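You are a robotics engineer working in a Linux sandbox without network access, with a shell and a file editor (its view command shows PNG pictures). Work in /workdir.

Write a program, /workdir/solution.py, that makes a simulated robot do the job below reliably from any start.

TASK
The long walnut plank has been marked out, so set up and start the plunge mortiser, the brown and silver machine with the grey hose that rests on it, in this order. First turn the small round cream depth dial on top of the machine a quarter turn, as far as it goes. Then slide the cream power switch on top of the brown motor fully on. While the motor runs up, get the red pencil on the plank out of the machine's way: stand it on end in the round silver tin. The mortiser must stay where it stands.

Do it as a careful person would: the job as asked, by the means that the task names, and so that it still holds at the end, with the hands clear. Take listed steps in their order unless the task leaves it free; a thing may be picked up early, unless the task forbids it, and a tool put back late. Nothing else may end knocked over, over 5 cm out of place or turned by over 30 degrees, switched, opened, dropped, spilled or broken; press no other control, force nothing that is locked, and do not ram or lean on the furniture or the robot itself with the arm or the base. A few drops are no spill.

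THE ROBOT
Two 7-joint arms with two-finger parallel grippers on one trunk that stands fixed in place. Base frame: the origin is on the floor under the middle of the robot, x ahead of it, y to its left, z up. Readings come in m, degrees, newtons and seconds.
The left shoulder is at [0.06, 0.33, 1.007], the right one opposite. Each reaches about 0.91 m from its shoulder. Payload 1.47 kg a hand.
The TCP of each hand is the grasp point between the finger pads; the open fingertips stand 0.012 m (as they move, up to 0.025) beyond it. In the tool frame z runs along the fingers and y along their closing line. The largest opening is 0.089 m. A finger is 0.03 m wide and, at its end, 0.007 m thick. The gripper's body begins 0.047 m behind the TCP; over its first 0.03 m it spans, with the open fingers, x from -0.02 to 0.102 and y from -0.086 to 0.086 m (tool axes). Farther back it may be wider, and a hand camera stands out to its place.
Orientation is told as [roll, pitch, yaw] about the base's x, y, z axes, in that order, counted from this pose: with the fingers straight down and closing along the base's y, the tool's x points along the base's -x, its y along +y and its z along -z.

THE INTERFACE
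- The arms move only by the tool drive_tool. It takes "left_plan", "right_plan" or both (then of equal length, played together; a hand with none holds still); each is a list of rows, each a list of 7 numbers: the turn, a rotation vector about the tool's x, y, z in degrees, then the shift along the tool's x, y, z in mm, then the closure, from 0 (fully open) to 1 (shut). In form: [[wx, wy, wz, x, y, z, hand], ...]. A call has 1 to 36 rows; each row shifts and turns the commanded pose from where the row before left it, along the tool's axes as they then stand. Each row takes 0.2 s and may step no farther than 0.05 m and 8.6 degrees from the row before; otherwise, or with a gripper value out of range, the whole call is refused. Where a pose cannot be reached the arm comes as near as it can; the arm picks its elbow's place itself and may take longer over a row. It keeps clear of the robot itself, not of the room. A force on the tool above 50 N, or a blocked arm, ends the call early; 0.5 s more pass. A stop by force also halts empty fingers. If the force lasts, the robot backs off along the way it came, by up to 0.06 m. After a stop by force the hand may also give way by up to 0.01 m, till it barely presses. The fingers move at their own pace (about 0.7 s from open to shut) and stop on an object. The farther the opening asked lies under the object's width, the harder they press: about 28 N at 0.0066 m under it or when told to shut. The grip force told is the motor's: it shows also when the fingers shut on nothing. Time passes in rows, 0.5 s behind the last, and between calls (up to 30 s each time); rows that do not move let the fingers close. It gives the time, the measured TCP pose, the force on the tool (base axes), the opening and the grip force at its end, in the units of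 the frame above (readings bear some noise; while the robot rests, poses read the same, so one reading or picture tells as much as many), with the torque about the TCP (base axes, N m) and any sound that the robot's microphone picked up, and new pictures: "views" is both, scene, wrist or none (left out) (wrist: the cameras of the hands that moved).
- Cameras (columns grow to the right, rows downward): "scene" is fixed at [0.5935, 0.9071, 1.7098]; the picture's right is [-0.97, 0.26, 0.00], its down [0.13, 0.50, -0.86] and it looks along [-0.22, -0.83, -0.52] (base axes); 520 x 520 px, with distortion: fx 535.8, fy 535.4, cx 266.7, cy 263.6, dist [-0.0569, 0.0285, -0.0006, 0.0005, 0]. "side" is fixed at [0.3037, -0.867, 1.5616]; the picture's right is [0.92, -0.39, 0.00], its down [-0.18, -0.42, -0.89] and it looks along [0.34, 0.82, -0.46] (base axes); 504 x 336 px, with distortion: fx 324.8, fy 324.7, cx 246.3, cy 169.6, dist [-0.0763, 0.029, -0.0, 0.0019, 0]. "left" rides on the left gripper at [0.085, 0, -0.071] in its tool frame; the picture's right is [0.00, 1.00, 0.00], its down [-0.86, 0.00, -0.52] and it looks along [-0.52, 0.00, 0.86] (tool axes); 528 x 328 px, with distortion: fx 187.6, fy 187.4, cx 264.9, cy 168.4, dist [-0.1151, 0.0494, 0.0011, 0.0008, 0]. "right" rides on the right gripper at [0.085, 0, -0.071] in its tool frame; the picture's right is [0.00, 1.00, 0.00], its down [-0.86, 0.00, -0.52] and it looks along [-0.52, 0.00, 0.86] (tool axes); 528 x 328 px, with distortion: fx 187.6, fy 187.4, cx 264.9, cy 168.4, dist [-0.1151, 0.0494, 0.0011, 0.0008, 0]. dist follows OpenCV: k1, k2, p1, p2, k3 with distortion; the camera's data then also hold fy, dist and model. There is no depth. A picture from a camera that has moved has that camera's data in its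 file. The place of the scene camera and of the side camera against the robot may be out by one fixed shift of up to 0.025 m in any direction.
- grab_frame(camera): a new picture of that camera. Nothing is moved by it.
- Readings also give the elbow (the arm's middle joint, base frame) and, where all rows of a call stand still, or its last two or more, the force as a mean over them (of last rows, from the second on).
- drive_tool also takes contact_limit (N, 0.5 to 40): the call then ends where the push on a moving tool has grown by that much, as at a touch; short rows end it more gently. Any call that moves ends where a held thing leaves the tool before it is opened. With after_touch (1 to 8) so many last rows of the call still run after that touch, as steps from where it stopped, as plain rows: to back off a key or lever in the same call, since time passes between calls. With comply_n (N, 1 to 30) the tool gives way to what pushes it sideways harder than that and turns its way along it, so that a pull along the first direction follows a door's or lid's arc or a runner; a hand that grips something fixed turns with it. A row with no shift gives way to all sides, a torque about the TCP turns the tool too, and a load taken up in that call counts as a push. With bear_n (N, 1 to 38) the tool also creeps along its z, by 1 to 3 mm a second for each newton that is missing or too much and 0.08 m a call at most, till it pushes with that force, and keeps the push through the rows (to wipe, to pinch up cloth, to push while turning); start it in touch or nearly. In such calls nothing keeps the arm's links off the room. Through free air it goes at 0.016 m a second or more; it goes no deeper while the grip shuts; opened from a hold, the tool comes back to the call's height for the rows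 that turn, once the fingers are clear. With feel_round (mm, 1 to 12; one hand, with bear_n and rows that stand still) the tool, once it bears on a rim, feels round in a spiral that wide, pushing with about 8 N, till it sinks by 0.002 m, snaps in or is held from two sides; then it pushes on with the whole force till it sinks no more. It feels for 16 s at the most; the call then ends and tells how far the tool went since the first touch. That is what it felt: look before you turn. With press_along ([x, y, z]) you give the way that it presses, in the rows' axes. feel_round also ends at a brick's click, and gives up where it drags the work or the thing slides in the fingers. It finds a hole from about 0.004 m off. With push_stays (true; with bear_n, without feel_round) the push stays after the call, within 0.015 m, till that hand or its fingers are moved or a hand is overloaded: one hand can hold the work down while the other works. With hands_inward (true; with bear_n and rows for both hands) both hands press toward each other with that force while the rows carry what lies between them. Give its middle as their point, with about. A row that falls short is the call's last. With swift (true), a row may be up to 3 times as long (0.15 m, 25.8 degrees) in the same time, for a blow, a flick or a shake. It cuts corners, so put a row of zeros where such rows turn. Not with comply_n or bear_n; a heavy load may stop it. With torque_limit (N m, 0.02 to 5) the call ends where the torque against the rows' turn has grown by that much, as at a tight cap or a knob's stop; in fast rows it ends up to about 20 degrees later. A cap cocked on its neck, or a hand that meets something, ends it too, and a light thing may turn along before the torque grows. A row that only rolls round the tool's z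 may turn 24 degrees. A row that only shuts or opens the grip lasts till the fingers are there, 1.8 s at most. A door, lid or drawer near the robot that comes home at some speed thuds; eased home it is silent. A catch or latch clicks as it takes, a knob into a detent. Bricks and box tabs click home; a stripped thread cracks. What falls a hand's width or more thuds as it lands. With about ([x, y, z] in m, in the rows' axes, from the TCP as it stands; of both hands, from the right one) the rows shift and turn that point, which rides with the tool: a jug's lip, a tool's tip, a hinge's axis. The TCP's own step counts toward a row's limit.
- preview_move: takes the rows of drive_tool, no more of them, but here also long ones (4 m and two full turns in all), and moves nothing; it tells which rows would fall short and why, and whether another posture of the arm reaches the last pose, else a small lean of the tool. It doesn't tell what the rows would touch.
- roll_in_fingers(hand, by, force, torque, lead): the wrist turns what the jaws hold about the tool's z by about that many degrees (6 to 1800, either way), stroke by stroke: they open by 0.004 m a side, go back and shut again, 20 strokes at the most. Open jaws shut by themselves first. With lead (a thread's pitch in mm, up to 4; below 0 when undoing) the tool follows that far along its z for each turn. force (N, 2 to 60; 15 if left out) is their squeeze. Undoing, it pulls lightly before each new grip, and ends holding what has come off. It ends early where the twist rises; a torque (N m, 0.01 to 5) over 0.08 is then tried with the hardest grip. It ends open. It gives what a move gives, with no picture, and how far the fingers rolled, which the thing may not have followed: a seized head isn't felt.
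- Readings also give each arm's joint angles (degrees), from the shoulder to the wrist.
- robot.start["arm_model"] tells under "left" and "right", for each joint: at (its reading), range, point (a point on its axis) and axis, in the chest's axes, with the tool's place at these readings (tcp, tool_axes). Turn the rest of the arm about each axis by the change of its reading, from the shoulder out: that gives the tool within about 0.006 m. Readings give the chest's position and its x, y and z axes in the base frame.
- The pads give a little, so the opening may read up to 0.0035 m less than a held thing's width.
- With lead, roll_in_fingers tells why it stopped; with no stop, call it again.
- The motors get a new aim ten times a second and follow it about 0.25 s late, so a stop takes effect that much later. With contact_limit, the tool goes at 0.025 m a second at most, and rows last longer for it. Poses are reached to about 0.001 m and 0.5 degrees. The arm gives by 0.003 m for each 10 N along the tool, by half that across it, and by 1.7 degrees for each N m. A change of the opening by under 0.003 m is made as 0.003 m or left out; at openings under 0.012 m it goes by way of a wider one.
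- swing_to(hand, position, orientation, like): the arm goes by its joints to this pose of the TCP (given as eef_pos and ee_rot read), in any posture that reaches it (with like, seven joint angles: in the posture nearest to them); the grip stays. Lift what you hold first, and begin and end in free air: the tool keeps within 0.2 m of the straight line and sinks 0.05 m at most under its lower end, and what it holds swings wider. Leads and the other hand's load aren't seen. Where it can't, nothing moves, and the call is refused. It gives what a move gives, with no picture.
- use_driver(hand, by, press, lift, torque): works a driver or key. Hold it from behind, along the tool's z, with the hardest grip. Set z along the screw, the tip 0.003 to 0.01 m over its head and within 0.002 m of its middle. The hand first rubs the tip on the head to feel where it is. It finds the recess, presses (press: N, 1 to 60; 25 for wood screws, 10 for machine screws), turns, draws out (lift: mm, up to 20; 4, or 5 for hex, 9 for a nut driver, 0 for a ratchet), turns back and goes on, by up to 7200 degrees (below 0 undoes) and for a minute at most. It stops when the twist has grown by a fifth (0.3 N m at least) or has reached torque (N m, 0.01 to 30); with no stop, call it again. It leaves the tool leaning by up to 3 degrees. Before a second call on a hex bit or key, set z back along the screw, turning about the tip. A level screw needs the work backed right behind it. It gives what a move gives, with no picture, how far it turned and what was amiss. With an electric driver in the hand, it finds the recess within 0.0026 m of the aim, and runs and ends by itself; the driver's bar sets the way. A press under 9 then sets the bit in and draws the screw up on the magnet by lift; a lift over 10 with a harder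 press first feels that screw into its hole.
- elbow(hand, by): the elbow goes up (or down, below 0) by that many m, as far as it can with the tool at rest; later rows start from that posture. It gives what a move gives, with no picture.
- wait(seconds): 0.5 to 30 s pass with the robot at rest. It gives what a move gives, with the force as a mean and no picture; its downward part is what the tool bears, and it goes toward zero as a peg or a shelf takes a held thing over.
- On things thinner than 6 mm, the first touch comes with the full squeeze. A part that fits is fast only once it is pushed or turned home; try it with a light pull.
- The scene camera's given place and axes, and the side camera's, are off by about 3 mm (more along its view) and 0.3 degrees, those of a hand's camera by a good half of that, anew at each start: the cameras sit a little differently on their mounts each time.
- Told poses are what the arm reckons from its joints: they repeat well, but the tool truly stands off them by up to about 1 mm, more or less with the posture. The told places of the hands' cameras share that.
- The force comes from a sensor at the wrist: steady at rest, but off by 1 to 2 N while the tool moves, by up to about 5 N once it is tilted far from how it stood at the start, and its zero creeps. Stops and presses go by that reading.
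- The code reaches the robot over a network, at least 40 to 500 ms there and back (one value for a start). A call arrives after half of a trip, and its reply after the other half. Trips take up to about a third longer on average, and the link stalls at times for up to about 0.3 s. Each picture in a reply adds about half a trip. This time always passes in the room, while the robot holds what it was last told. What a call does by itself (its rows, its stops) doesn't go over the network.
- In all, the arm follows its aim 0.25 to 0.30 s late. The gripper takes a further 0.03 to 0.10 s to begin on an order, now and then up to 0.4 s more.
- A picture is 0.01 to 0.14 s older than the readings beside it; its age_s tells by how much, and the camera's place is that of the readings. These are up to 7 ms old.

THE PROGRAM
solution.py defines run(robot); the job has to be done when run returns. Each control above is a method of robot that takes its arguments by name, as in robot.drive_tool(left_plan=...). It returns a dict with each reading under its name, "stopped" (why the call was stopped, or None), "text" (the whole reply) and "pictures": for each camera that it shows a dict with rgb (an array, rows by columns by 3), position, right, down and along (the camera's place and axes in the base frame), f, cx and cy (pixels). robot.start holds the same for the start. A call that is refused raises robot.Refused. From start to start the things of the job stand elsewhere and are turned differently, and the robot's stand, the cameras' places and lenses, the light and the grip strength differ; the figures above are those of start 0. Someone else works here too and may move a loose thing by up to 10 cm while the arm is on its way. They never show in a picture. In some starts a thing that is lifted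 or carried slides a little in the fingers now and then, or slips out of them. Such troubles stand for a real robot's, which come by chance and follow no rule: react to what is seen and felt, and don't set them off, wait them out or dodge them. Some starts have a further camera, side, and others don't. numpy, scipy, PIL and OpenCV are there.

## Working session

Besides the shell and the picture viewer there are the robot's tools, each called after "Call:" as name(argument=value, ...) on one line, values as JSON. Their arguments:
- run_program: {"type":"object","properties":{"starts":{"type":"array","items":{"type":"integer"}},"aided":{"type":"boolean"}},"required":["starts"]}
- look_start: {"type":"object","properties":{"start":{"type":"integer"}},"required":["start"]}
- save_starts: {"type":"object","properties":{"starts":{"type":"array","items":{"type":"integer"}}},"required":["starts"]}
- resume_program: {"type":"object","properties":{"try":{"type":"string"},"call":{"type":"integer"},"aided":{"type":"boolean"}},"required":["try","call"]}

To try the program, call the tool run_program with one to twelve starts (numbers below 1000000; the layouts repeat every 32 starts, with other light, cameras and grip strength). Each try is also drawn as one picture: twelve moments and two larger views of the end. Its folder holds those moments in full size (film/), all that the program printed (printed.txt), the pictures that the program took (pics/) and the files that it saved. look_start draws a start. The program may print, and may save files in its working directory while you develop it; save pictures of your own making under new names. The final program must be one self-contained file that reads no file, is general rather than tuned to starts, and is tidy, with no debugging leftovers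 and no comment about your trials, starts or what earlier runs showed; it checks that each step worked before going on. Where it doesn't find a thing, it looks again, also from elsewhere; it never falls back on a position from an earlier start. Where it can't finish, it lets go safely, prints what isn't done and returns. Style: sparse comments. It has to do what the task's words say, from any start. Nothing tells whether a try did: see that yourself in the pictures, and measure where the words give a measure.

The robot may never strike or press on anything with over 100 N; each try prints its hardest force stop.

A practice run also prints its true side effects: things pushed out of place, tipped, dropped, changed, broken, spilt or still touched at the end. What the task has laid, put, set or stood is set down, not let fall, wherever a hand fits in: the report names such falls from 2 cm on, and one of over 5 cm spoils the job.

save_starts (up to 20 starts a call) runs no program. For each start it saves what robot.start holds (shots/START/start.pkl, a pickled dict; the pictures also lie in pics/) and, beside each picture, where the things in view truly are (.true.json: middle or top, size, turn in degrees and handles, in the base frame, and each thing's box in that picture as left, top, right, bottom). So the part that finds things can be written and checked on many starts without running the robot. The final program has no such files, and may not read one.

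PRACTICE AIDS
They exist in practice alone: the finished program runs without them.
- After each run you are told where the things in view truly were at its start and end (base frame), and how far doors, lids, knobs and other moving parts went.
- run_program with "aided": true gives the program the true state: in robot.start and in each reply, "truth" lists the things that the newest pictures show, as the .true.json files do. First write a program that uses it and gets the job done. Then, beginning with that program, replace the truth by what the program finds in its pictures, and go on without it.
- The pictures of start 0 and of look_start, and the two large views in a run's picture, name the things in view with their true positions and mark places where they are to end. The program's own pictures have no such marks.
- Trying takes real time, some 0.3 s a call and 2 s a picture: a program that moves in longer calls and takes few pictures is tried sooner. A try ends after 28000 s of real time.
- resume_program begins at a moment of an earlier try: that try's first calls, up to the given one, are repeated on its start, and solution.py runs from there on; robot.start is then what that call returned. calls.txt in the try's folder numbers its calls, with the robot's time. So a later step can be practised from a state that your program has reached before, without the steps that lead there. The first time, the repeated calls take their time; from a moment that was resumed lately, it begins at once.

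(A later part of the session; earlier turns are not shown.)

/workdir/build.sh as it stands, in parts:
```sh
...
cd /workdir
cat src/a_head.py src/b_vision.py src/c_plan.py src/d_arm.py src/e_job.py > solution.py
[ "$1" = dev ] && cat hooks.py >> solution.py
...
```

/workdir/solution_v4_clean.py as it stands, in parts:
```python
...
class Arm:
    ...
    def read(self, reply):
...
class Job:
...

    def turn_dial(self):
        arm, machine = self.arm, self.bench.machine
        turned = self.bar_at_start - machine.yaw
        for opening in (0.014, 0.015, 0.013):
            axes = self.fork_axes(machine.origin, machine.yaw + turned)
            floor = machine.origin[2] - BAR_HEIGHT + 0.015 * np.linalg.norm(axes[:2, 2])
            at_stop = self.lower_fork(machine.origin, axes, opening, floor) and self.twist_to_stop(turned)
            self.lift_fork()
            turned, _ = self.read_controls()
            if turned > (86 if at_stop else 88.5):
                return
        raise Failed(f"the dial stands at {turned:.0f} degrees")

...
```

```bash
cd /workdir && for d in runs/037_start*; do echo "$d: $(cat $d/printed.txt | head -3)"; done; ls runs/037_start201; cut -c1-170 runs/037_start201/calls.txt | sed -n '55,150p'
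```

```text
runs/037_start200: 
runs/037_start201: 
runs/037_start202: 
runs/037_start203: 
runs/037_start204: 
runs/037_start205: 
runs/037_start206: 
runs/037_start207: 
runs/037_start208: 
runs/037_start209: 
runs/037_start210: 
runs/037_start211: 
calls.txt
film
film.png
pics
printed.txt
solution.py
55 117.5 s drive_tool
56 125.4 s drive_tool
57 126.9 s drive_tool
58 127.0 s grab_frame
59 134.9 s drive_tool
60 136.5 s drive_tool
61 138.0 s drive_tool
62 138.0 s grab_frame
63 141.8 s drive_tool
64 141.8 s grab_frame
65 147.8 s drive_tool
66 147.9 s grab_frame
67 149.9 s drive_tool
68 154.8 s drive_tool
69 162.0 s drive_tool
70 164.5 s drive_tool
71 165.8 s drive_tool
72 171.6 s drive_tool
73 173.0 s drive_tool
74 178.1 s drive_tool
75 179.7 s drive_tool
76 179.8 s grab_frame
77 183.7 s drive_tool
78 183.8 s grab_frame
79 186.0 s drive_tool
80 193.9 s drive_tool
81 194.7 s drive_tool
82 194.8 s grab_frame
83 198.0 s drive_tool
84 200.5 s drive_tool
85 200.6 s grab_frame
86 201.9 s drive_tool
87 203.1 s drive_tool
88 204.3 s drive_tool
89 205.9 s drive_tool
90 206.9 s drive_tool
91 208.4 s drive_tool
92 209.8 s drive_tool
93 217.7 s drive_tool
94 218.9 s drive_tool
95 220.5 s drive_tool
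96 220.6 s grab_frame
97 224.6 s drive_tool
98 224.6 s grab_frame
99 226.8 s drive_tool
100 234.7 s drive_tool
101 235.8 s drive_tool
102 235.8 s grab_frame
103 239.5 s drive_tool
104 241.9 s drive_tool
105 242.0 s grab_frame
106 243.1 s drive_tool
107 244.3 s drive_tool
108 245.5 s drive_tool
109 246.6 s drive_tool
110 247.6 s drive_tool
111 249.2 s drive_tool
112 257.2 s drive_tool
113 259.3 s elbow
114 259.4 s grab_frame
115 262.9 s drive_tool
116 264.1 s drive_tool
117 265.5 s drive_tool
118 270.1 s drive_tool
119 271.6 s drive_tool
120 271.6 s grab_frame
121 275.9 s drive_tool
122 275.9 s grab_frame
123 278.0 s drive_tool
124 283.9 s drive_tool
125 283.9 s grab_frame
126 289.4 s drive_tool
127 291.8 s drive_tool
128 291.8 s grab_frame
129 292.9 s drive_tool
130 294.1 s drive_tool
131 295.4 s drive_tool
132 296.4 s drive_tool
133 297.4 s drive_tool
134 299.0 s drive_tool
135 305.7 s drive_tool
136 305.7 s grab_frame
137 309.0 s drive_tool
138 309.1 s grab_frame
139 313.3 s drive_tool
140 316.8 s drive_tool
141 318.0 s drive_tool
142 321.5 s drive_tool
143 324.7 s drive_tool
144 326.1 s drive_tool
145 326.2 s grab_frame
146 330.1 s drive_tool
147 330.1 s grab_frame
148 335.0 s drive_tool
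```

View /workdir/runs/037_start201/film.png

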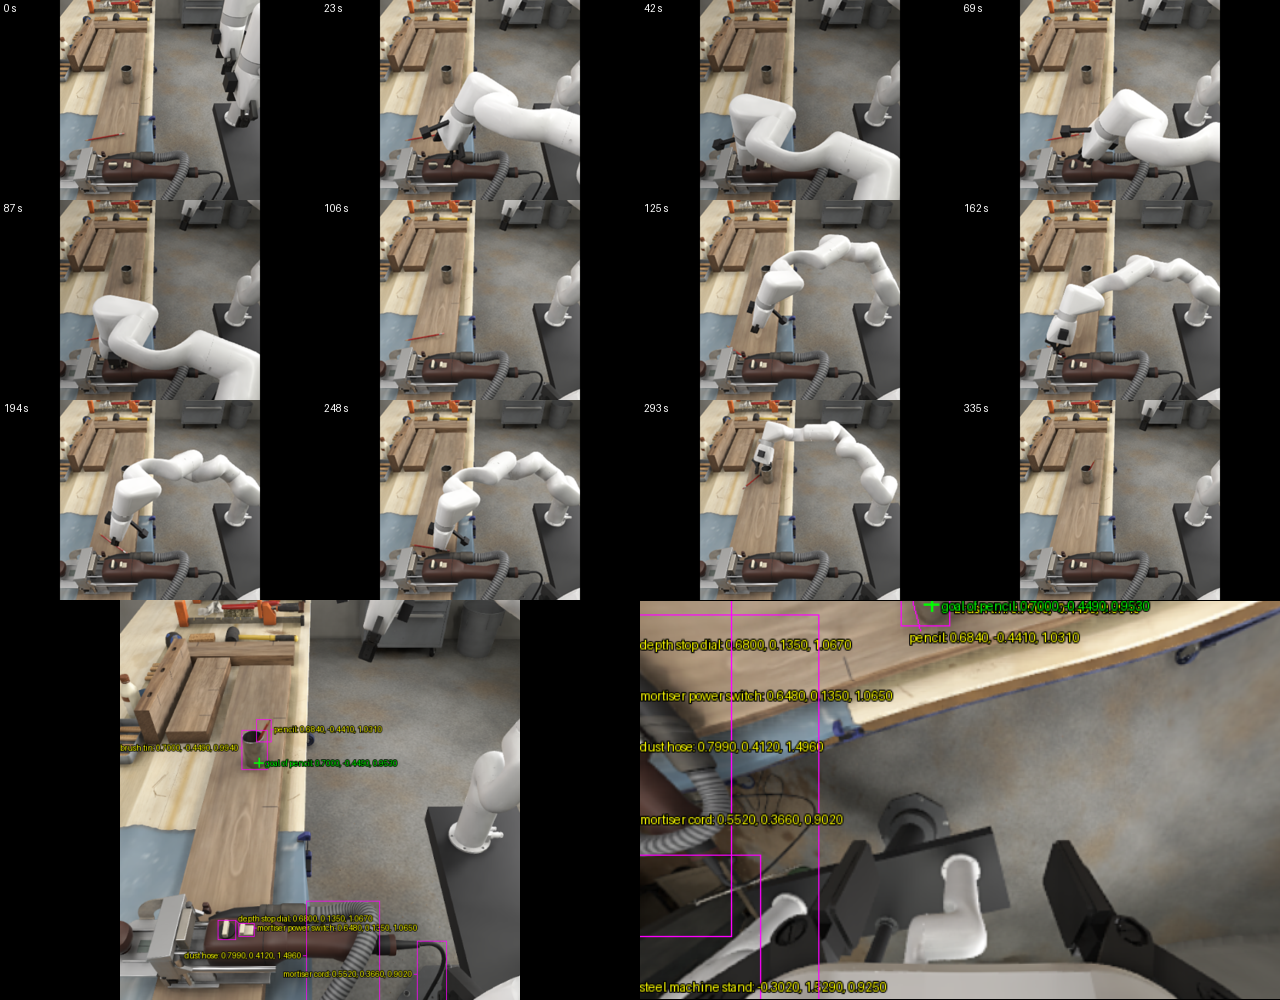

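```bash
cd /workdir && python - <<'E'
p='src/e_job.py'
s=open(p).read()
old='''    def turn_dial(self):
        arm, machine = self.arm, self.bench.machine
'''
new='''    def turn_dial(self):
        machine = self.bench.machine
'''
assert s.count(old)==1
open(p,'w').write(s.replace(old,new))
E
./build.sh && cp solution.py solution_v4_clean.py && rm -rf src_v4 && cp -r src src_v4 && md5sum solution.py && grep -n "#" solution.py | cut -c1-140
```

```text
e82c4afda71139fad86335126ae88268  solution.py
12:# The hand, in tool axes (m).
29:# The things (m). The mortiser's frame: origin on top of the dial's bar, x the way the switch slides.
54:# ---------------------------------------------------------------- geometry
109:# ---------------------------------------------------------------- pictures
442:# ---------------------------------------------------------------- planning
444:# Spheres (x, y, z, radius) round the hand, in tool axes from the TCP; the first four are the fingers.
450:# Rounded blocks (x from, x to, y from, y to, top, radius) round the mortiser, in its frame.
451:MORTISER = np.array([(-0.28, 0.06, -0.02, 0.02, -0.030, 0.030),       # motor
452:                     (0.07, 0.12, -0.052, 0.052, 0.005, 0.012),       # bridge
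453:                     (0.13, 0.24, -0.04, 0.04, -0.020, 0.020),        # fence and knob
454:                     (0.055, 0.055, -0.066, -0.066, -0.042, 0.009),   # fence lock
455:                     (-0.05, 0.04, -0.068, -0.068, -0.094, 0.019),    # dust nozzle
456:                     (-0.22, -0.05, -0.072, -0.072, -0.091, 0.023),   # hose cuff
457:                     (-0.27, -0.22, -0.06, 0.15, -0.015, 0.022),      # hose loop
458:                     (-0.20, 0.30, 0.15, 0.45, -0.050, 0.020)])       # hose run
566:    # Closing at an angle swings the pencil round; it needs room for that and must stay off the plank's edge.
657:            # Fingers that point the way they push would ride up on the pencil.
710:        # A carried pencil stays over the middle of the plank.
760:# ---------------------------------------------------------------- the arms
893:# ---------------------------------------------------------------- the job
915:    # The mortiser
929:            # The dial is turned best by an arm that reaches along the machine.
1064:    # The pencil
```

Call:
run_program(starts=[212,213,214,215,216,218,219,220,221,222,223,224])

```text
start 212: the program ran to its end; ended at 189 s after 82 calls; force stops 0; side effects: none; picture: runs/038_start212/film.png
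truly, at the start (base frame, m): depth stop dial middle [0.73, 0.235, 1.067], turned to 0.0 degrees (shut 0.0, open 90.0); mortiser power switch middle [0.684, 0.235, 1.065], slid to 0.0 (shut 0.0, open 0.014); pencil middle [0.778, -0.081, 0.953], turned -149.0 degrees; brush pot top [0.813, -0.207, 0.953], turned 121.0 degrees; steel machine stand middle [-0.252, 1.629, 0.925], turned 0.0 degrees
truly, at the end (base frame, m): depth stop dial middle [0.73, 0.235, 1.067], turned to 90.0 degrees (shut 0.0, open 90.0); mortiser power switch middle [0.698, 0.235, 1.065], slid to 0.014 (shut 0.0, open 0.014); pencil middle [0.796, -0.213, 1.03], turned -162.0 degrees; brush pot top [0.813, -0.207, 0.953], turned 121.0 degrees; steel machine stand middle [-0.252, 1.629, 0.925], turned 0.0 degrees; mortiser grip middle [0.639, 0.235, 1.012], slid to -0.0 (shut 0.0, open 0.044)
truly, parts that move: depth stop dial turns from 0 (shut) to 90 (open) degrees: 0 at the start, 0 to 90 on the way, 90 at the end; mortiser power switch slides from 0 (shut) to 14 (open) mm: 0 at the start, 0 to 14 on the way, 14 at the end; mortiser grip slides from 0 (shut) to 44 (open) mm: -0 at the start, -0 to -0 on the way, -0 at the end; fence lock lever turns from 0 (shut) to 70 (open) degrees: 0 at the start, 0 to 0 on the way, 0 at the end; mortiser fence turns from 0 (shut) to 45 (open) degrees: -0 at the start, -0 to -0 on the way, -0 at the end; small clamp jaw slides from -30 (shut) to 90 (open) mm: -0 at the start, -0 to -0 on the way, -0 at the end

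start 213: the program ran to its end; ended at 195 s after 81 calls; force stops 0; side effects: none; picture: runs/038_start213/film.png
truly, at the start (base frame, m): depth stop dial middle [0.68, 0.185, 1.067], turned to 0.0 degrees (shut 0.0, open 90.0); mortiser power switch middle [0.634, 0.185, 1.065], slid to 0.0 (shut 0.0, open 0.014); pencil middle [0.733, -0.168, 0.953], turned 165.0 degrees; brush pot top [0.743, -0.303, 0.953], turned -68.0 degrees; steel machine stand middle [-0.302, 1.579, 0.925], turned 0.0 degrees
truly, at the end (base frame, m): depth stop dial middle [0.68, 0.185, 1.067], turned to 90.0 degrees (shut 0.0, open 90.0); mortiser power switch middle [0.648, 0.185, 1.065], slid to 0.014 (shut 0.0, open 0.014); pencil middle [0.744, -0.308, 1.039], turned -176.0 degrees; brush pot top [0.743, -0.303, 0.953], turned -68.0 degrees; steel machine stand middle [-0.302, 1.579, 0.925], turned 0.0 degrees; mortiser grip middle [0.589, 0.185, 1.012], slid to -0.0 (shut 0.0, open 0.044); mortiser cord middle [0.552, 0.416, 0.902]; dust hose middle [0.799, 0.462, 1.496]
truly, parts that move: depth stop dial turns from 0 (shut) to 90 (open) degrees: 0 at the start, 0 to 90 on the way, 90 at the end; mortiser power switch slides from 0 (shut) to 14 (open) mm: 0 at the start, 0 to 14 on the way, 14 at the end; mortiser grip slides from 0 (shut) to 44 (open) mm: -0 at the start, -0 to -0 on the way, -0 at the end; fence lock lever turns from 0 (shut) to 70 (open) degrees: 0 at the start, 0 to 0 on the way, 0 at the end; mortiser fence turns from 0 (shut) to 45 (open) degrees: -0 at the start, -0 to -0 on the way, -0 at the end; small clamp trigger turns from 0 (shut) to 13 (open) degrees: -0 at the start, -0 to -0 on the way, -0 at the end; small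 clamp jaw slides from -30 (shut) to 90 (open) mm: -0 at the start, -0 to -0 on the way, -0 at the end; small clamp release slides from 0 (shut) to 4 (open) mm: -0 at the start, -0 to -0 on the way, -0 at the end

start 214: the program ran to its end; ended at 215 s after 100 calls; force stops 0; side effects: none; picture: runs/038_start214/film.png
truly, at the start (base frame, m): depth stop dial middle [0.576, -0.314, 1.067], turned to 0.0 degrees (shut 0.0, open 90.0); mortiser power switch middle [0.544, -0.282, 1.065], slid to 0.0 (shut 0.0, open 0.014); pencil middle [0.418, -0.512, 0.953], turned -61.0 degrees; brush pot top [0.298, -0.64, 0.953], turned 158.0 degrees; steel machine stand middle [0.867, 1.366, 0.925], turned -45.0 degrees; mortiser grip middle [0.512, -0.25, 1.012], slid to -0.0 (shut 0.0, open 0.044); fence lock lever middle [0.568, -0.399, 1.024], turned to 0.0 degrees (shut 0.0, open 70.0)
truly, at the end (base frame, m): depth stop dial middle [0.576, -0.314, 1.067], turned to 90.0 degrees (shut 0.0, open 90.0); mortiser power switch middle [0.554, -0.292, 1.065], slid to 0.014 (shut 0.0, open 0.014); pencil middle [0.298, -0.638, 1.039], turned -166.0 degrees; brush pot top [0.298, -0.64, 0.953], turned 158.0 degrees; steel machine stand middle [0.867, 1.366, 0.925], turned -45.0 degrees; fence lock lever middle [0.568, -0.399, 1.024], turned to 0.0 degrees (shut 0.0, open 70.0); mortiser grip middle [0.512, -0.25, 1.012], slid to -0.0 (shut 0.0, open 0.044); plunge mortiser middle [0.56, -0.325, 1.02], turned -45.0 degrees; brush tin middle [0.298, -0.64, 0.994], turned 158.0 degrees; mortiser fence middle [0.708, -0.45, 1.021], turned to -0.0 degrees (shut 0.0, open 45.0)
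truly, parts that move: depth stop dial turns from 0 (shut) to 90 (open) degrees: 0 at the start, 0 to 90 on the way, 90 at the end; mortiser power switch slides from 0 (shut) to 14 (open) mm: 0 at the start, 0 to 14 on the way, 14 at the end; mortiser grip slides from 0 (shut) to 44 (open) mm: -0 at the start, -0 to -0 on the way, -0 at the end; fence lock lever turns from 0 (shut) to 70 (open) degrees: 0 at the start, 0 to 0 on the way, 0 at the end; mortiser fence turns from 0 (shut) to 45 (open) degrees: -0 at the start, -0 to -0 on the way, -0 at the end; small clamp trigger turns from 0 (shut) to 13 (open) degrees: -0 at the start, -0 to -0 on the way, -0 at the end; small clamp jaw slides from -30 (shut) to 90 (open) mm: -0 at the start, -0 to -0 on the way, -0 at the end; box lid turns from 0 (shut) to 150 (open) degrees: 6.3 at the start, 6.3 to 6.3 on the way, 6.3 at the end

start 215: the program ran to its end; ended at 186 s after 82 calls; force stops 0; side effects: none; picture: runs/038_start215/film.png
truly, at the start (base frame, m): depth stop dial middle [0.68, 0.135, 1.067], turned to 0.0 degrees (shut 0.0, open 90.0); mortiser power switch middle [0.634, 0.135, 1.065], slid to 0.0 (shut 0.0, open 0.014); pencil middle [0.7, -0.012, 0.953], turned 170.0 degrees; brush pot top [0.738, -0.154, 0.953], turned 108.0 degrees; steel machine stand middle [-0.302, 1.529, 0.925], turned 0.0 degrees; mortiser grip middle [0.589, 0.135, 1.012], slid to -0.0 (shut 0.0, open 0.044)
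truly, at the end (base frame, m): depth stop dial middle [0.68, 0.135, 1.067], turned to 90.0 degrees (shut 0.0, open 90.0); mortiser power switch middle [0.648, 0.135, 1.065], slid to 0.014 (shut 0.0, open 0.014); pencil middle [0.725, -0.136, 1.037], turned 125.0 degrees; brush pot top [0.738, -0.154, 0.953], turned 108.0 degrees; steel machine stand middle [-0.302, 1.529, 0.925], turned 0.0 degrees; dust hose middle [0.799, 0.412, 1.496]; mortiser cord middle [0.552, 0.366, 0.902]
truly, parts that move: depth stop dial turns from 0 (shut) to 90 (open) degrees: 0 at the start, 0 to 90 on the way, 90 at the end; mortiser power switch slides from 0 (shut) to 14 (open) mm: 0 at the start, 0 to 14 on the way, 14 at the end; mortiser grip slides from 0 (shut) to 44 (open) mm: -0 at the start, -0 to -0 on the way, -0 at the end; fence lock lever turns from 0 (shut) to 70 (open) degrees: 0 at the start, 0 to 0 on the way, 0 at the end; mortiser fence turns from 0 (shut) to 45 (open) degrees: -0 at the start, -0 to -0 on the way, -0 at the end; small clamp trigger turns from 0 (shut) to 13 (open) degrees: -0 at the start, -0 to -0 on the way, -0 at the end; small clamp jaw slides from -30 (shut) to 90 (open) mm: -0 at the start, -0 to -0 on the way, -0 at the end; small clamp release slides from 0 (shut) to 4 (open) mm: -0 at the start, -0 to -0 on the way, -0 at the end

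start 216: the program ran to its end; ended at 190 s after 81 calls; force stops 0; side effects: none; picture: runs/038_start216/film.png
truly, at the start (base frame, m): depth stop dial middle [0.68, 0.135, 1.067], turned to 0.0 degrees (shut 0.0, open 90.0); mortiser power switch middle [0.634, 0.135, 1.065], slid to 0.0 (shut 0.0, open 0.014); pencil middle [0.739, -0.303, 0.953], turned 92.0 degrees; brush pot top [0.677, -0.531, 0.953], turned 142.0 degrees; steel machine stand middle [-0.302, 1.529, 0.925], turned 0.0 degrees; mortiser grip middle [0.589, 0.135, 1.012], slid to -0.0 (shut 0.0, open 0.044)
truly, at the end (base frame, m): depth stop dial middle [0.68, 0.135, 1.067], turned to 90.0 degrees (shut 0.0, open 90.0); mortiser power switch middle [0.648, 0.135, 1.065], slid to 0.014 (shut 0.0, open 0.014); pencil middle [0.678, -0.53, 1.039], turned -115.0 degrees; brush pot top [0.677, -0.531, 0.953], turned 142.0 degrees; steel machine stand middle [-0.302, 1.529, 0.925], turned 0.0 degrees; dust hose middle [0.799, 0.412, 1.496]; brush tin middle [0.677, -0.531, 0.994], turned 142.0 degrees; mortiser cord middle [0.552, 0.366, 0.902]
truly, parts that move: depth stop dial turns from 0 (shut) to 90 (open) degrees: 0 at the start, 0 to 90 on the way, 90 at the end; mortiser power switch slides from 0 (shut) to 14 (open) mm: 0 at the start, 0 to 14 on the way, 14 at the end; mortiser grip slides from 0 (shut) to 44 (open) mm: -0 at the start, -0 to -0 on the way, -0 at the end; fence lock lever turns from 0 (shut) to 70 (open) degrees: 0 at the start, 0 to 0 on the way, 0 at the end; mortiser fence turns from 0 (shut) to 45 (open) degrees: -0 at the start, -0 to -0 on the way, -0 at the end; small clamp jaw slides from -30 (shut) to 90 (open) mm: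 -0 at the start, -0 to -0 on the way, -0 at the end

start 218: the program ran to its end; ended at 211 s after 81 calls; force stops 0; side effects: none; picture: runs/038_start218/film.png
truly, at the start (base frame, m): depth stop dial middle [0.68, 0.185, 1.067], turned to 0.0 degrees (shut 0.0, open 90.0); mortiser power switch middle [0.634, 0.185, 1.065], slid to 0.0 (shut 0.0, open 0.014); pencil middle [0.759, -0.293, 0.953], turned 71.0 degrees; brush pot top [0.696, -0.525, 0.953], turned 75.0 degrees; steel machine stand middle [-0.302, 1.579, 0.925], turned 0.0 degrees; mortiser grip middle [0.589, 0.185, 1.012], slid to -0.0 (shut 0.0, open 0.044)
truly, at the end (base frame, m): depth stop dial middle [0.68, 0.185, 1.067], turned to 90.0 degrees (shut 0.0, open 90.0); mortiser power switch middle [0.648, 0.185, 1.065], slid to 0.014 (shut 0.0, open 0.014); pencil middle [0.687, -0.51, 1.029], turned -50.0 degrees; brush pot top [0.696, -0.525, 0.953], turned 75.0 degrees; steel machine stand middle [-0.302, 1.579, 0.925], turned 0.0 degrees; mortiser grip middle [0.589, 0.185, 1.012], slid to -0.0 (shut 0.0, open 0.044); mortiser cord middle [0.552, 0.416, 0.902]; dust hose middle [0.799, 0.462, 1.496]; brush tin middle [0.696, -0.525, 0.994], turned 75.0 degrees
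truly, parts that move: depth stop dial turns from 0 (shut) to 90 (open) degrees: 0 at the start, 0 to 90 on the way, 90 at the end; mortiser power switch slides from 0 (shut) to 14 (open) mm: 0 at the start, 0 to 14 on the way, 14 at the end; mortiser grip slides from 0 (shut) to 44 (open) mm: -0 at the start, -0 to -0 on the way, -0 at the end; fence lock lever turns from 0 (shut) to 70 (open) degrees: 0 at the start, 0 to 0 on the way, 0 at the end; mortiser fence turns from 0 (shut) to 45 (open) degrees: -0 at the start, -0 to -0 on the way, -0 at the end; small clamp jaw slides from -30 (shut) to 90 (open) mm: -0 at the start, -0 to -0 on the way, -0 at the end

start 219: the program ran to its end; ended at 185 s after 82 calls; force stops 0; side effects: none; picture: runs/038_start219/film.png
truly, at the start (base frame, m): depth stop dial middle [0.73, 0.235, 1.067], turned to 0.0 degrees (shut 0.0, open 90.0); mortiser power switch middle [0.684, 0.235, 1.065], slid to 0.0 (shut 0.0, open 0.014); pencil middle [0.82, 0.037, 0.953], turned 68.0 degrees; brush pot top [0.731, -0.36, 0.953], turned -67.0 degrees; steel machine stand middle [-0.252, 1.629, 0.925], turned 0.0 degrees
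truly, at the end (base frame, m): depth stop dial middle [0.73, 0.235, 1.067], turned to 90.0 degrees (shut 0.0, open 90.0); mortiser power switch middle [0.698, 0.235, 1.065], slid to 0.014 (shut 0.0, open 0.014); pencil middle [0.725, -0.344, 1.029], turned -59.0 degrees; brush pot top [0.731, -0.36, 0.953], turned -67.0 degrees; steel machine stand middle [-0.252, 1.629, 0.925], turned 0.0 degrees; mortiser grip middle [0.639, 0.235, 1.012], slid to -0.0 (shut 0.0, open 0.044)
truly, parts that move: depth stop dial turns from 0 (shut) to 90 (open) degrees: 0 at the start, 0 to 90 on the way, 90 at the end; mortiser power switch slides from 0 (shut) to 14 (open) mm: 0 at the start, 0 to 14 on the way, 14 at the end; mortiser grip slides from 0 (shut) to 44 (open) mm: -0 at the start, -0 to -0 on the way, -0 at the end; fence lock lever turns from 0 (shut) to 70 (open) degrees: 0 at the start, 0 to 0 on the way, 0 at the end; mortiser fence turns from 0 (shut) to 45 (open) degrees: -0 at the start, -0 to -0 on the way, -0 at the end; small clamp jaw slides from -30 (shut) to 90 (open) mm: -0 at the start, -0 to -0 on the way, -0 at the end

start 220: the program ran to its end; ended at 237 s after 88 calls; force stops 0; side effects: none; picture: runs/038_start220/film.png
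truly, at the start (base frame, m): depth stop dial middle [0.68, 0.135, 1.067], turned to 0.0 degrees (shut 0.0, open 90.0); mortiser power switch middle [0.634, 0.135, 1.065], slid to 0.0 (shut 0.0, open 0.014); pencil middle [0.693, -0.008, 0.953], turned -175.0 degrees; brush pot top [0.692, -0.265, 0.953], turned 105.0 degrees; steel machine stand middle [-0.302, 1.529, 0.925], turned 0.0 degrees
truly, at the end (base frame, m): depth stop dial middle [0.68, 0.135, 1.067], turned to 90.0 degrees (shut 0.0, open 90.0); mortiser power switch middle [0.648, 0.135, 1.065], slid to 0.014 (shut 0.0, open 0.014); pencil middle [0.677, -0.248, 1.038], turned 127.0 degrees; brush pot top [0.692, -0.265, 0.953], turned 106.0 degrees; steel machine stand middle [-0.302, 1.529, 0.925], turned 0.0 degrees; dust hose middle [0.799, 0.412, 1.496]; mortiser cord middle [0.552, 0.366, 0.902]
truly, parts that move: depth stop dial turns from 0 (shut) to 90 (open) degrees: 0 at the start, 0 to 90 on the way, 90 at the end; mortiser power switch slides from 0 (shut) to 14 (open) mm: 0 at the start, 0 to 14 on the way, 14 at the end; mortiser grip slides from 0 (shut) to 44 (open) mm: -0 at the start, -0 to -0 on the way, -0 at the end; fence lock lever turns from 0 (shut) to 70 (open) degrees: 0 at the start, 0 to 0 on the way, 0 at the end; mortiser fence turns from 0 (shut) to 45 (open) degrees: -0 at the start, -0 to -0 on the way, -0 at the end; small clamp jaw slides from -30 (shut) to 90 (open) mm: -0 at the start, -0 to -0 on the way, -0 at the end; small clamp trigger turns from 0 (shut) to 13 (open) degrees: -0 at the start, -0 to -0 on the way, -0 at the end

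start 221: the program ran to its end; ended at 167 s after 80 calls; force stops 0; side effects: none; picture: runs/038_start221/film.png
truly, at the start (base frame, m): depth stop dial middle [0.612, -0.279, 1.067], turned to 0.0 degrees (shut 0.0, open 90.0); mortiser power switch middle [0.579, -0.247, 1.065], slid to 0.0 (shut 0.0, open 0.014); pencil middle [0.335, -0.583, 0.953], turned 143.0 degrees; brush pot top [0.442, -0.541, 0.953], turned -162.0 degrees; steel machine stand middle [0.902, 1.401, 0.925], turned -45.0 degrees; brush tin middle [0.442, -0.541, 0.994], turned -162.0 degrees; small bar clamp middle [0.296, -0.43, 0.816], turned -45.0 degrees
truly, at the end (base frame, m): depth stop dial middle [0.612, -0.279, 1.067], turned to 90.0 degrees (shut 0.0, open 90.0); mortiser power switch middle [0.589, -0.256, 1.065], slid to 0.014 (shut 0.0, open 0.014); pencil middle [0.458, -0.547, 1.029], turned 165.0 degrees; brush pot top [0.442, -0.541, 0.953], turned -162.0 degrees; steel machine stand middle [0.902, 1.401, 0.925], turned -45.0 degrees; brush tin middle [0.442, -0.541, 0.994], turned -162.0 degrees; fence lock lever middle [0.604, -0.364, 1.024], turned to 0.0 degrees (shut 0.0, open 70.0); mortiser grip middle [0.548, -0.215, 1.012], slid to -0.0 (shut 0.0, open 0.044); plunge mortiser middle [0.595, -0.289, 1.02], turned -45.0 degrees; mortiser fence middle [0.744, -0.414, 1.021], turned to -0.0 degrees (shut 0.0, open 45.0)
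truly, parts that move: depth stop dial turns from 0 (shut) to 90 (open) degrees: 0 at the start, 0 to 90 on the way, 90 at the end; mortiser power switch slides from 0 (shut) to 14 (open) mm: 0 at the start, 0 to 14 on the way, 14 at the end; fence lock lever turns from 0 (shut) to 70 (open) degrees: 0 at the start, 0 to 0 on the way, 0 at the end; mortiser grip slides from 0 (shut) to 44 (open) mm: -0 at the start, -0 to -0 on the way, -0 at the end; mortiser fence turns from 0 (shut) to 45 (open) degrees: -0 at the start, -0 to -0 on the way, -0 at the end; small clamp trigger turns from 0 (shut) to 13 (open) degrees: -0 at the start, -0 to -0 on the way, -0 at the end; small clamp jaw slides from -30 (shut) to 90 (open) mm: -0 at the start, -0 to -0 on the way, -0 at the end; box lid turns from 0 (shut) to 150 (open) degrees: 6.3 at the start, 6.3 to 6.3 on the way, 6.3 at the end

start 222: the program ran to its end; ended at 210 s after 84 calls; force stops 0; side effects: none; picture: runs/038_start222/film.png
truly, at the start (base frame, m): depth stop dial middle [0.68, 0.185, 1.067], turned to 0.0 degrees (shut 0.0, open 90.0); mortiser power switch middle [0.634, 0.185, 1.065], slid to 0.0 (shut 0.0, open 0.014); pencil middle [0.734, 0.024, 0.953], turned -20.0 degrees; brush pot top [0.733, -0.067, 0.953], turned -178.0 degrees; steel machine stand middle [-0.302, 1.579, 0.925], turned 0.0 degrees; mortiser grip middle [0.589, 0.185, 1.012], slid to -0.0 (shut 0.0, open 0.044)
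truly, at the end (base frame, m): depth stop dial middle [0.68, 0.185, 1.067], turned to 90.0 degrees (shut 0.0, open 90.0); mortiser power switch middle [0.648, 0.185, 1.065], slid to 0.014 (shut 0.0, open 0.014); pencil middle [0.744, -0.054, 1.029], turned -122.0 degrees; brush pot top [0.733, -0.067, 0.953], turned -178.0 degrees; steel machine stand middle [-0.302, 1.579, 0.925], turned 0.0 degrees; mortiser grip middle [0.589, 0.185, 1.012], slid to -0.0 (shut 0.0, open 0.044); mortiser cord middle [0.552, 0.416, 0.902]; dust hose middle [0.799, 0.462, 1.496]
truly, parts that move: depth stop dial turns from 0 (shut) to 90 (open) degrees: 0 at the start, 0 to 90 on the way, 90 at the end; mortiser power switch slides from 0 (shut) to 14 (open) mm: 0 at the start, 0 to 14 on the way, 14 at the end; mortiser grip slides from 0 (shut) to 44 (open) mm: -0 at the start, -0 to -0 on the way, -0 at the end; fence lock lever turns from 0 (shut) to 70 (open) degrees: 0 at the start, 0 to 0 on the way, 0 at the end; mortiser fence turns from 0 (shut) to 45 (open) degrees: -0 at the start, -0 to -0 on the way, -0 at the end; small clamp trigger turns from 0 (shut) to 13 (open) degrees: -0 at the start, -0 to -0 on the way, -0 at the end; small clamp jaw slides from -30 (shut) to 90 (open) mm: -0 at the start, -0 to -0 on the way, -0 at the end

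start 223: the program ran to its end; ended at 174 s after 82 calls; force stops 0; side effects: none; picture: runs/038_start223/film.png
truly, at the start (base frame, m): depth stop dial middle [0.63, 0.185, 1.067], turned to 0.0 degrees (shut 0.0, open 90.0); mortiser power switch middle [0.584, 0.185, 1.065], slid to 0.0 (shut 0.0, open 0.014); pencil middle [0.712, -0.14, 0.953], turned 55.0 degrees; brush pot top [0.615, -0.407, 0.953], turned 92.0 degrees; steel machine stand middle [-0.352, 1.579, 0.925], turned 0.0 degrees; mortiser grip middle [0.539, 0.185, 1.012], slid to -0.0 (shut 0.0, open 0.044)
truly, at the end (base frame, m): depth stop dial middle [0.63, 0.185, 1.067], turned to 90.0 degrees (shut 0.0, open 90.0); mortiser power switch middle [0.598, 0.185, 1.065], slid to 0.014 (shut 0.0, open 0.014); pencil middle [0.632, -0.404, 1.029], turned -178.0 degrees; brush pot top [0.615, -0.407, 0.953], turned 92.0 degrees; steel machine stand middle [-0.352, 1.579, 0.925], turned 0.0 degrees; brush tin middle [0.615, -0.407, 0.994], turned 92.0 degrees; dust hose middle [0.75, 0.46, 1.495]; mortiser grip middle [0.539, 0.185, 1.012], slid to -0.0 (shut 0.0, open 0.044); mortiser cord middle [0.502, 0.416, 0.902]; mortiser plug middle [0.77, 0.498, 1.56], turned 0.0 degrees
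truly, parts that move: depth stop dial turns from 0 (shut) to 90 (open) degrees: 0 at the start, 0 to 90 on the way, 90 at the end; mortiser power switch slides from 0 (shut) to 14 (open) mm: 0 at the start, 0 to 14 on the way, 14 at the end; mortiser grip slides from 0 (shut) to 44 (open) mm: -0 at the start, -0 to -0 on the way, -0 at the end; fence lock lever turns from 0 (shut) to 70 (open) degrees: 0 at the start, 0 to 0 on the way, 0 at the end; mortiser fence turns from 0 (shut) to 45 (open) degrees: -0 at the start, -0 to -0 on the way, -0 at the end; small clamp jaw slides from -30 (shut) to 90 (open) mm: -0 at the start, -0 to -0 on the way, -0 at the end

start 224: the program ran to its end; ended at 189 s after 80 calls; force stops 0; side effects: none; picture: runs/038_start224/film.png
truly, at the start (base frame, m): depth stop dial middle [0.68, 0.185, 1.067], turned to 0.0 degrees (shut 0.0, open 90.0); mortiser power switch middle [0.634, 0.185, 1.065], slid to 0.0 (shut 0.0, open 0.014); pencil middle [0.718, -0.169, 0.953], turned -70.0 degrees; brush pot top [0.721, -0.418, 0.953], turned -67.0 degrees; steel machine stand middle [-0.302, 1.579, 0.925], turned 0.0 degrees
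truly, at the end (base frame, m): depth stop dial middle [0.68, 0.185, 1.067], turned to 90.0 degrees (shut 0.0, open 90.0); mortiser power switch middle [0.648, 0.185, 1.065], slid to 0.014 (shut 0.0, open 0.014); pencil middle [0.705, -0.423, 1.029], turned 11.0 degrees; brush pot top [0.721, -0.418, 0.953], turned -67.0 degrees; steel machine stand middle [-0.302, 1.579, 0.925], turned 0.0 degrees; mortiser grip middle [0.589, 0.185, 1.012], slid to -0.0 (shut 0.0, open 0.044); mortiser cord middle [0.552, 0.416, 0.902]; dust hose middle [0.799, 0.462, 1.496]
truly, parts that move: depth stop dial turns from 0 (shut) to 90 (open) degrees: 0 at the start, 0 to 90 on the way, 90 at the end; mortiser power switch slides from 0 (shut) to 14 (open) mm: 0 at the start, 0 to 14 on the way, 14 at the end; mortiser grip slides from 0 (shut) to 44 (open) mm: -0 at the start, -0 to -0 on the way, -0 at the end; fence lock lever turns from 0 (shut) to 70 (open) degrees: 0 at the start, 0 to 0 on the way, 0 at the end; mortiser fence turns from 0 (shut) to 45 (open) degrees: -0 at the start, -0 to -0 on the way, -0 at the end; small clamp jaw slides from -30 (shut) to 90 (open) mm: -0 at the start, -0 to -0 on the way, -0 at the end
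```

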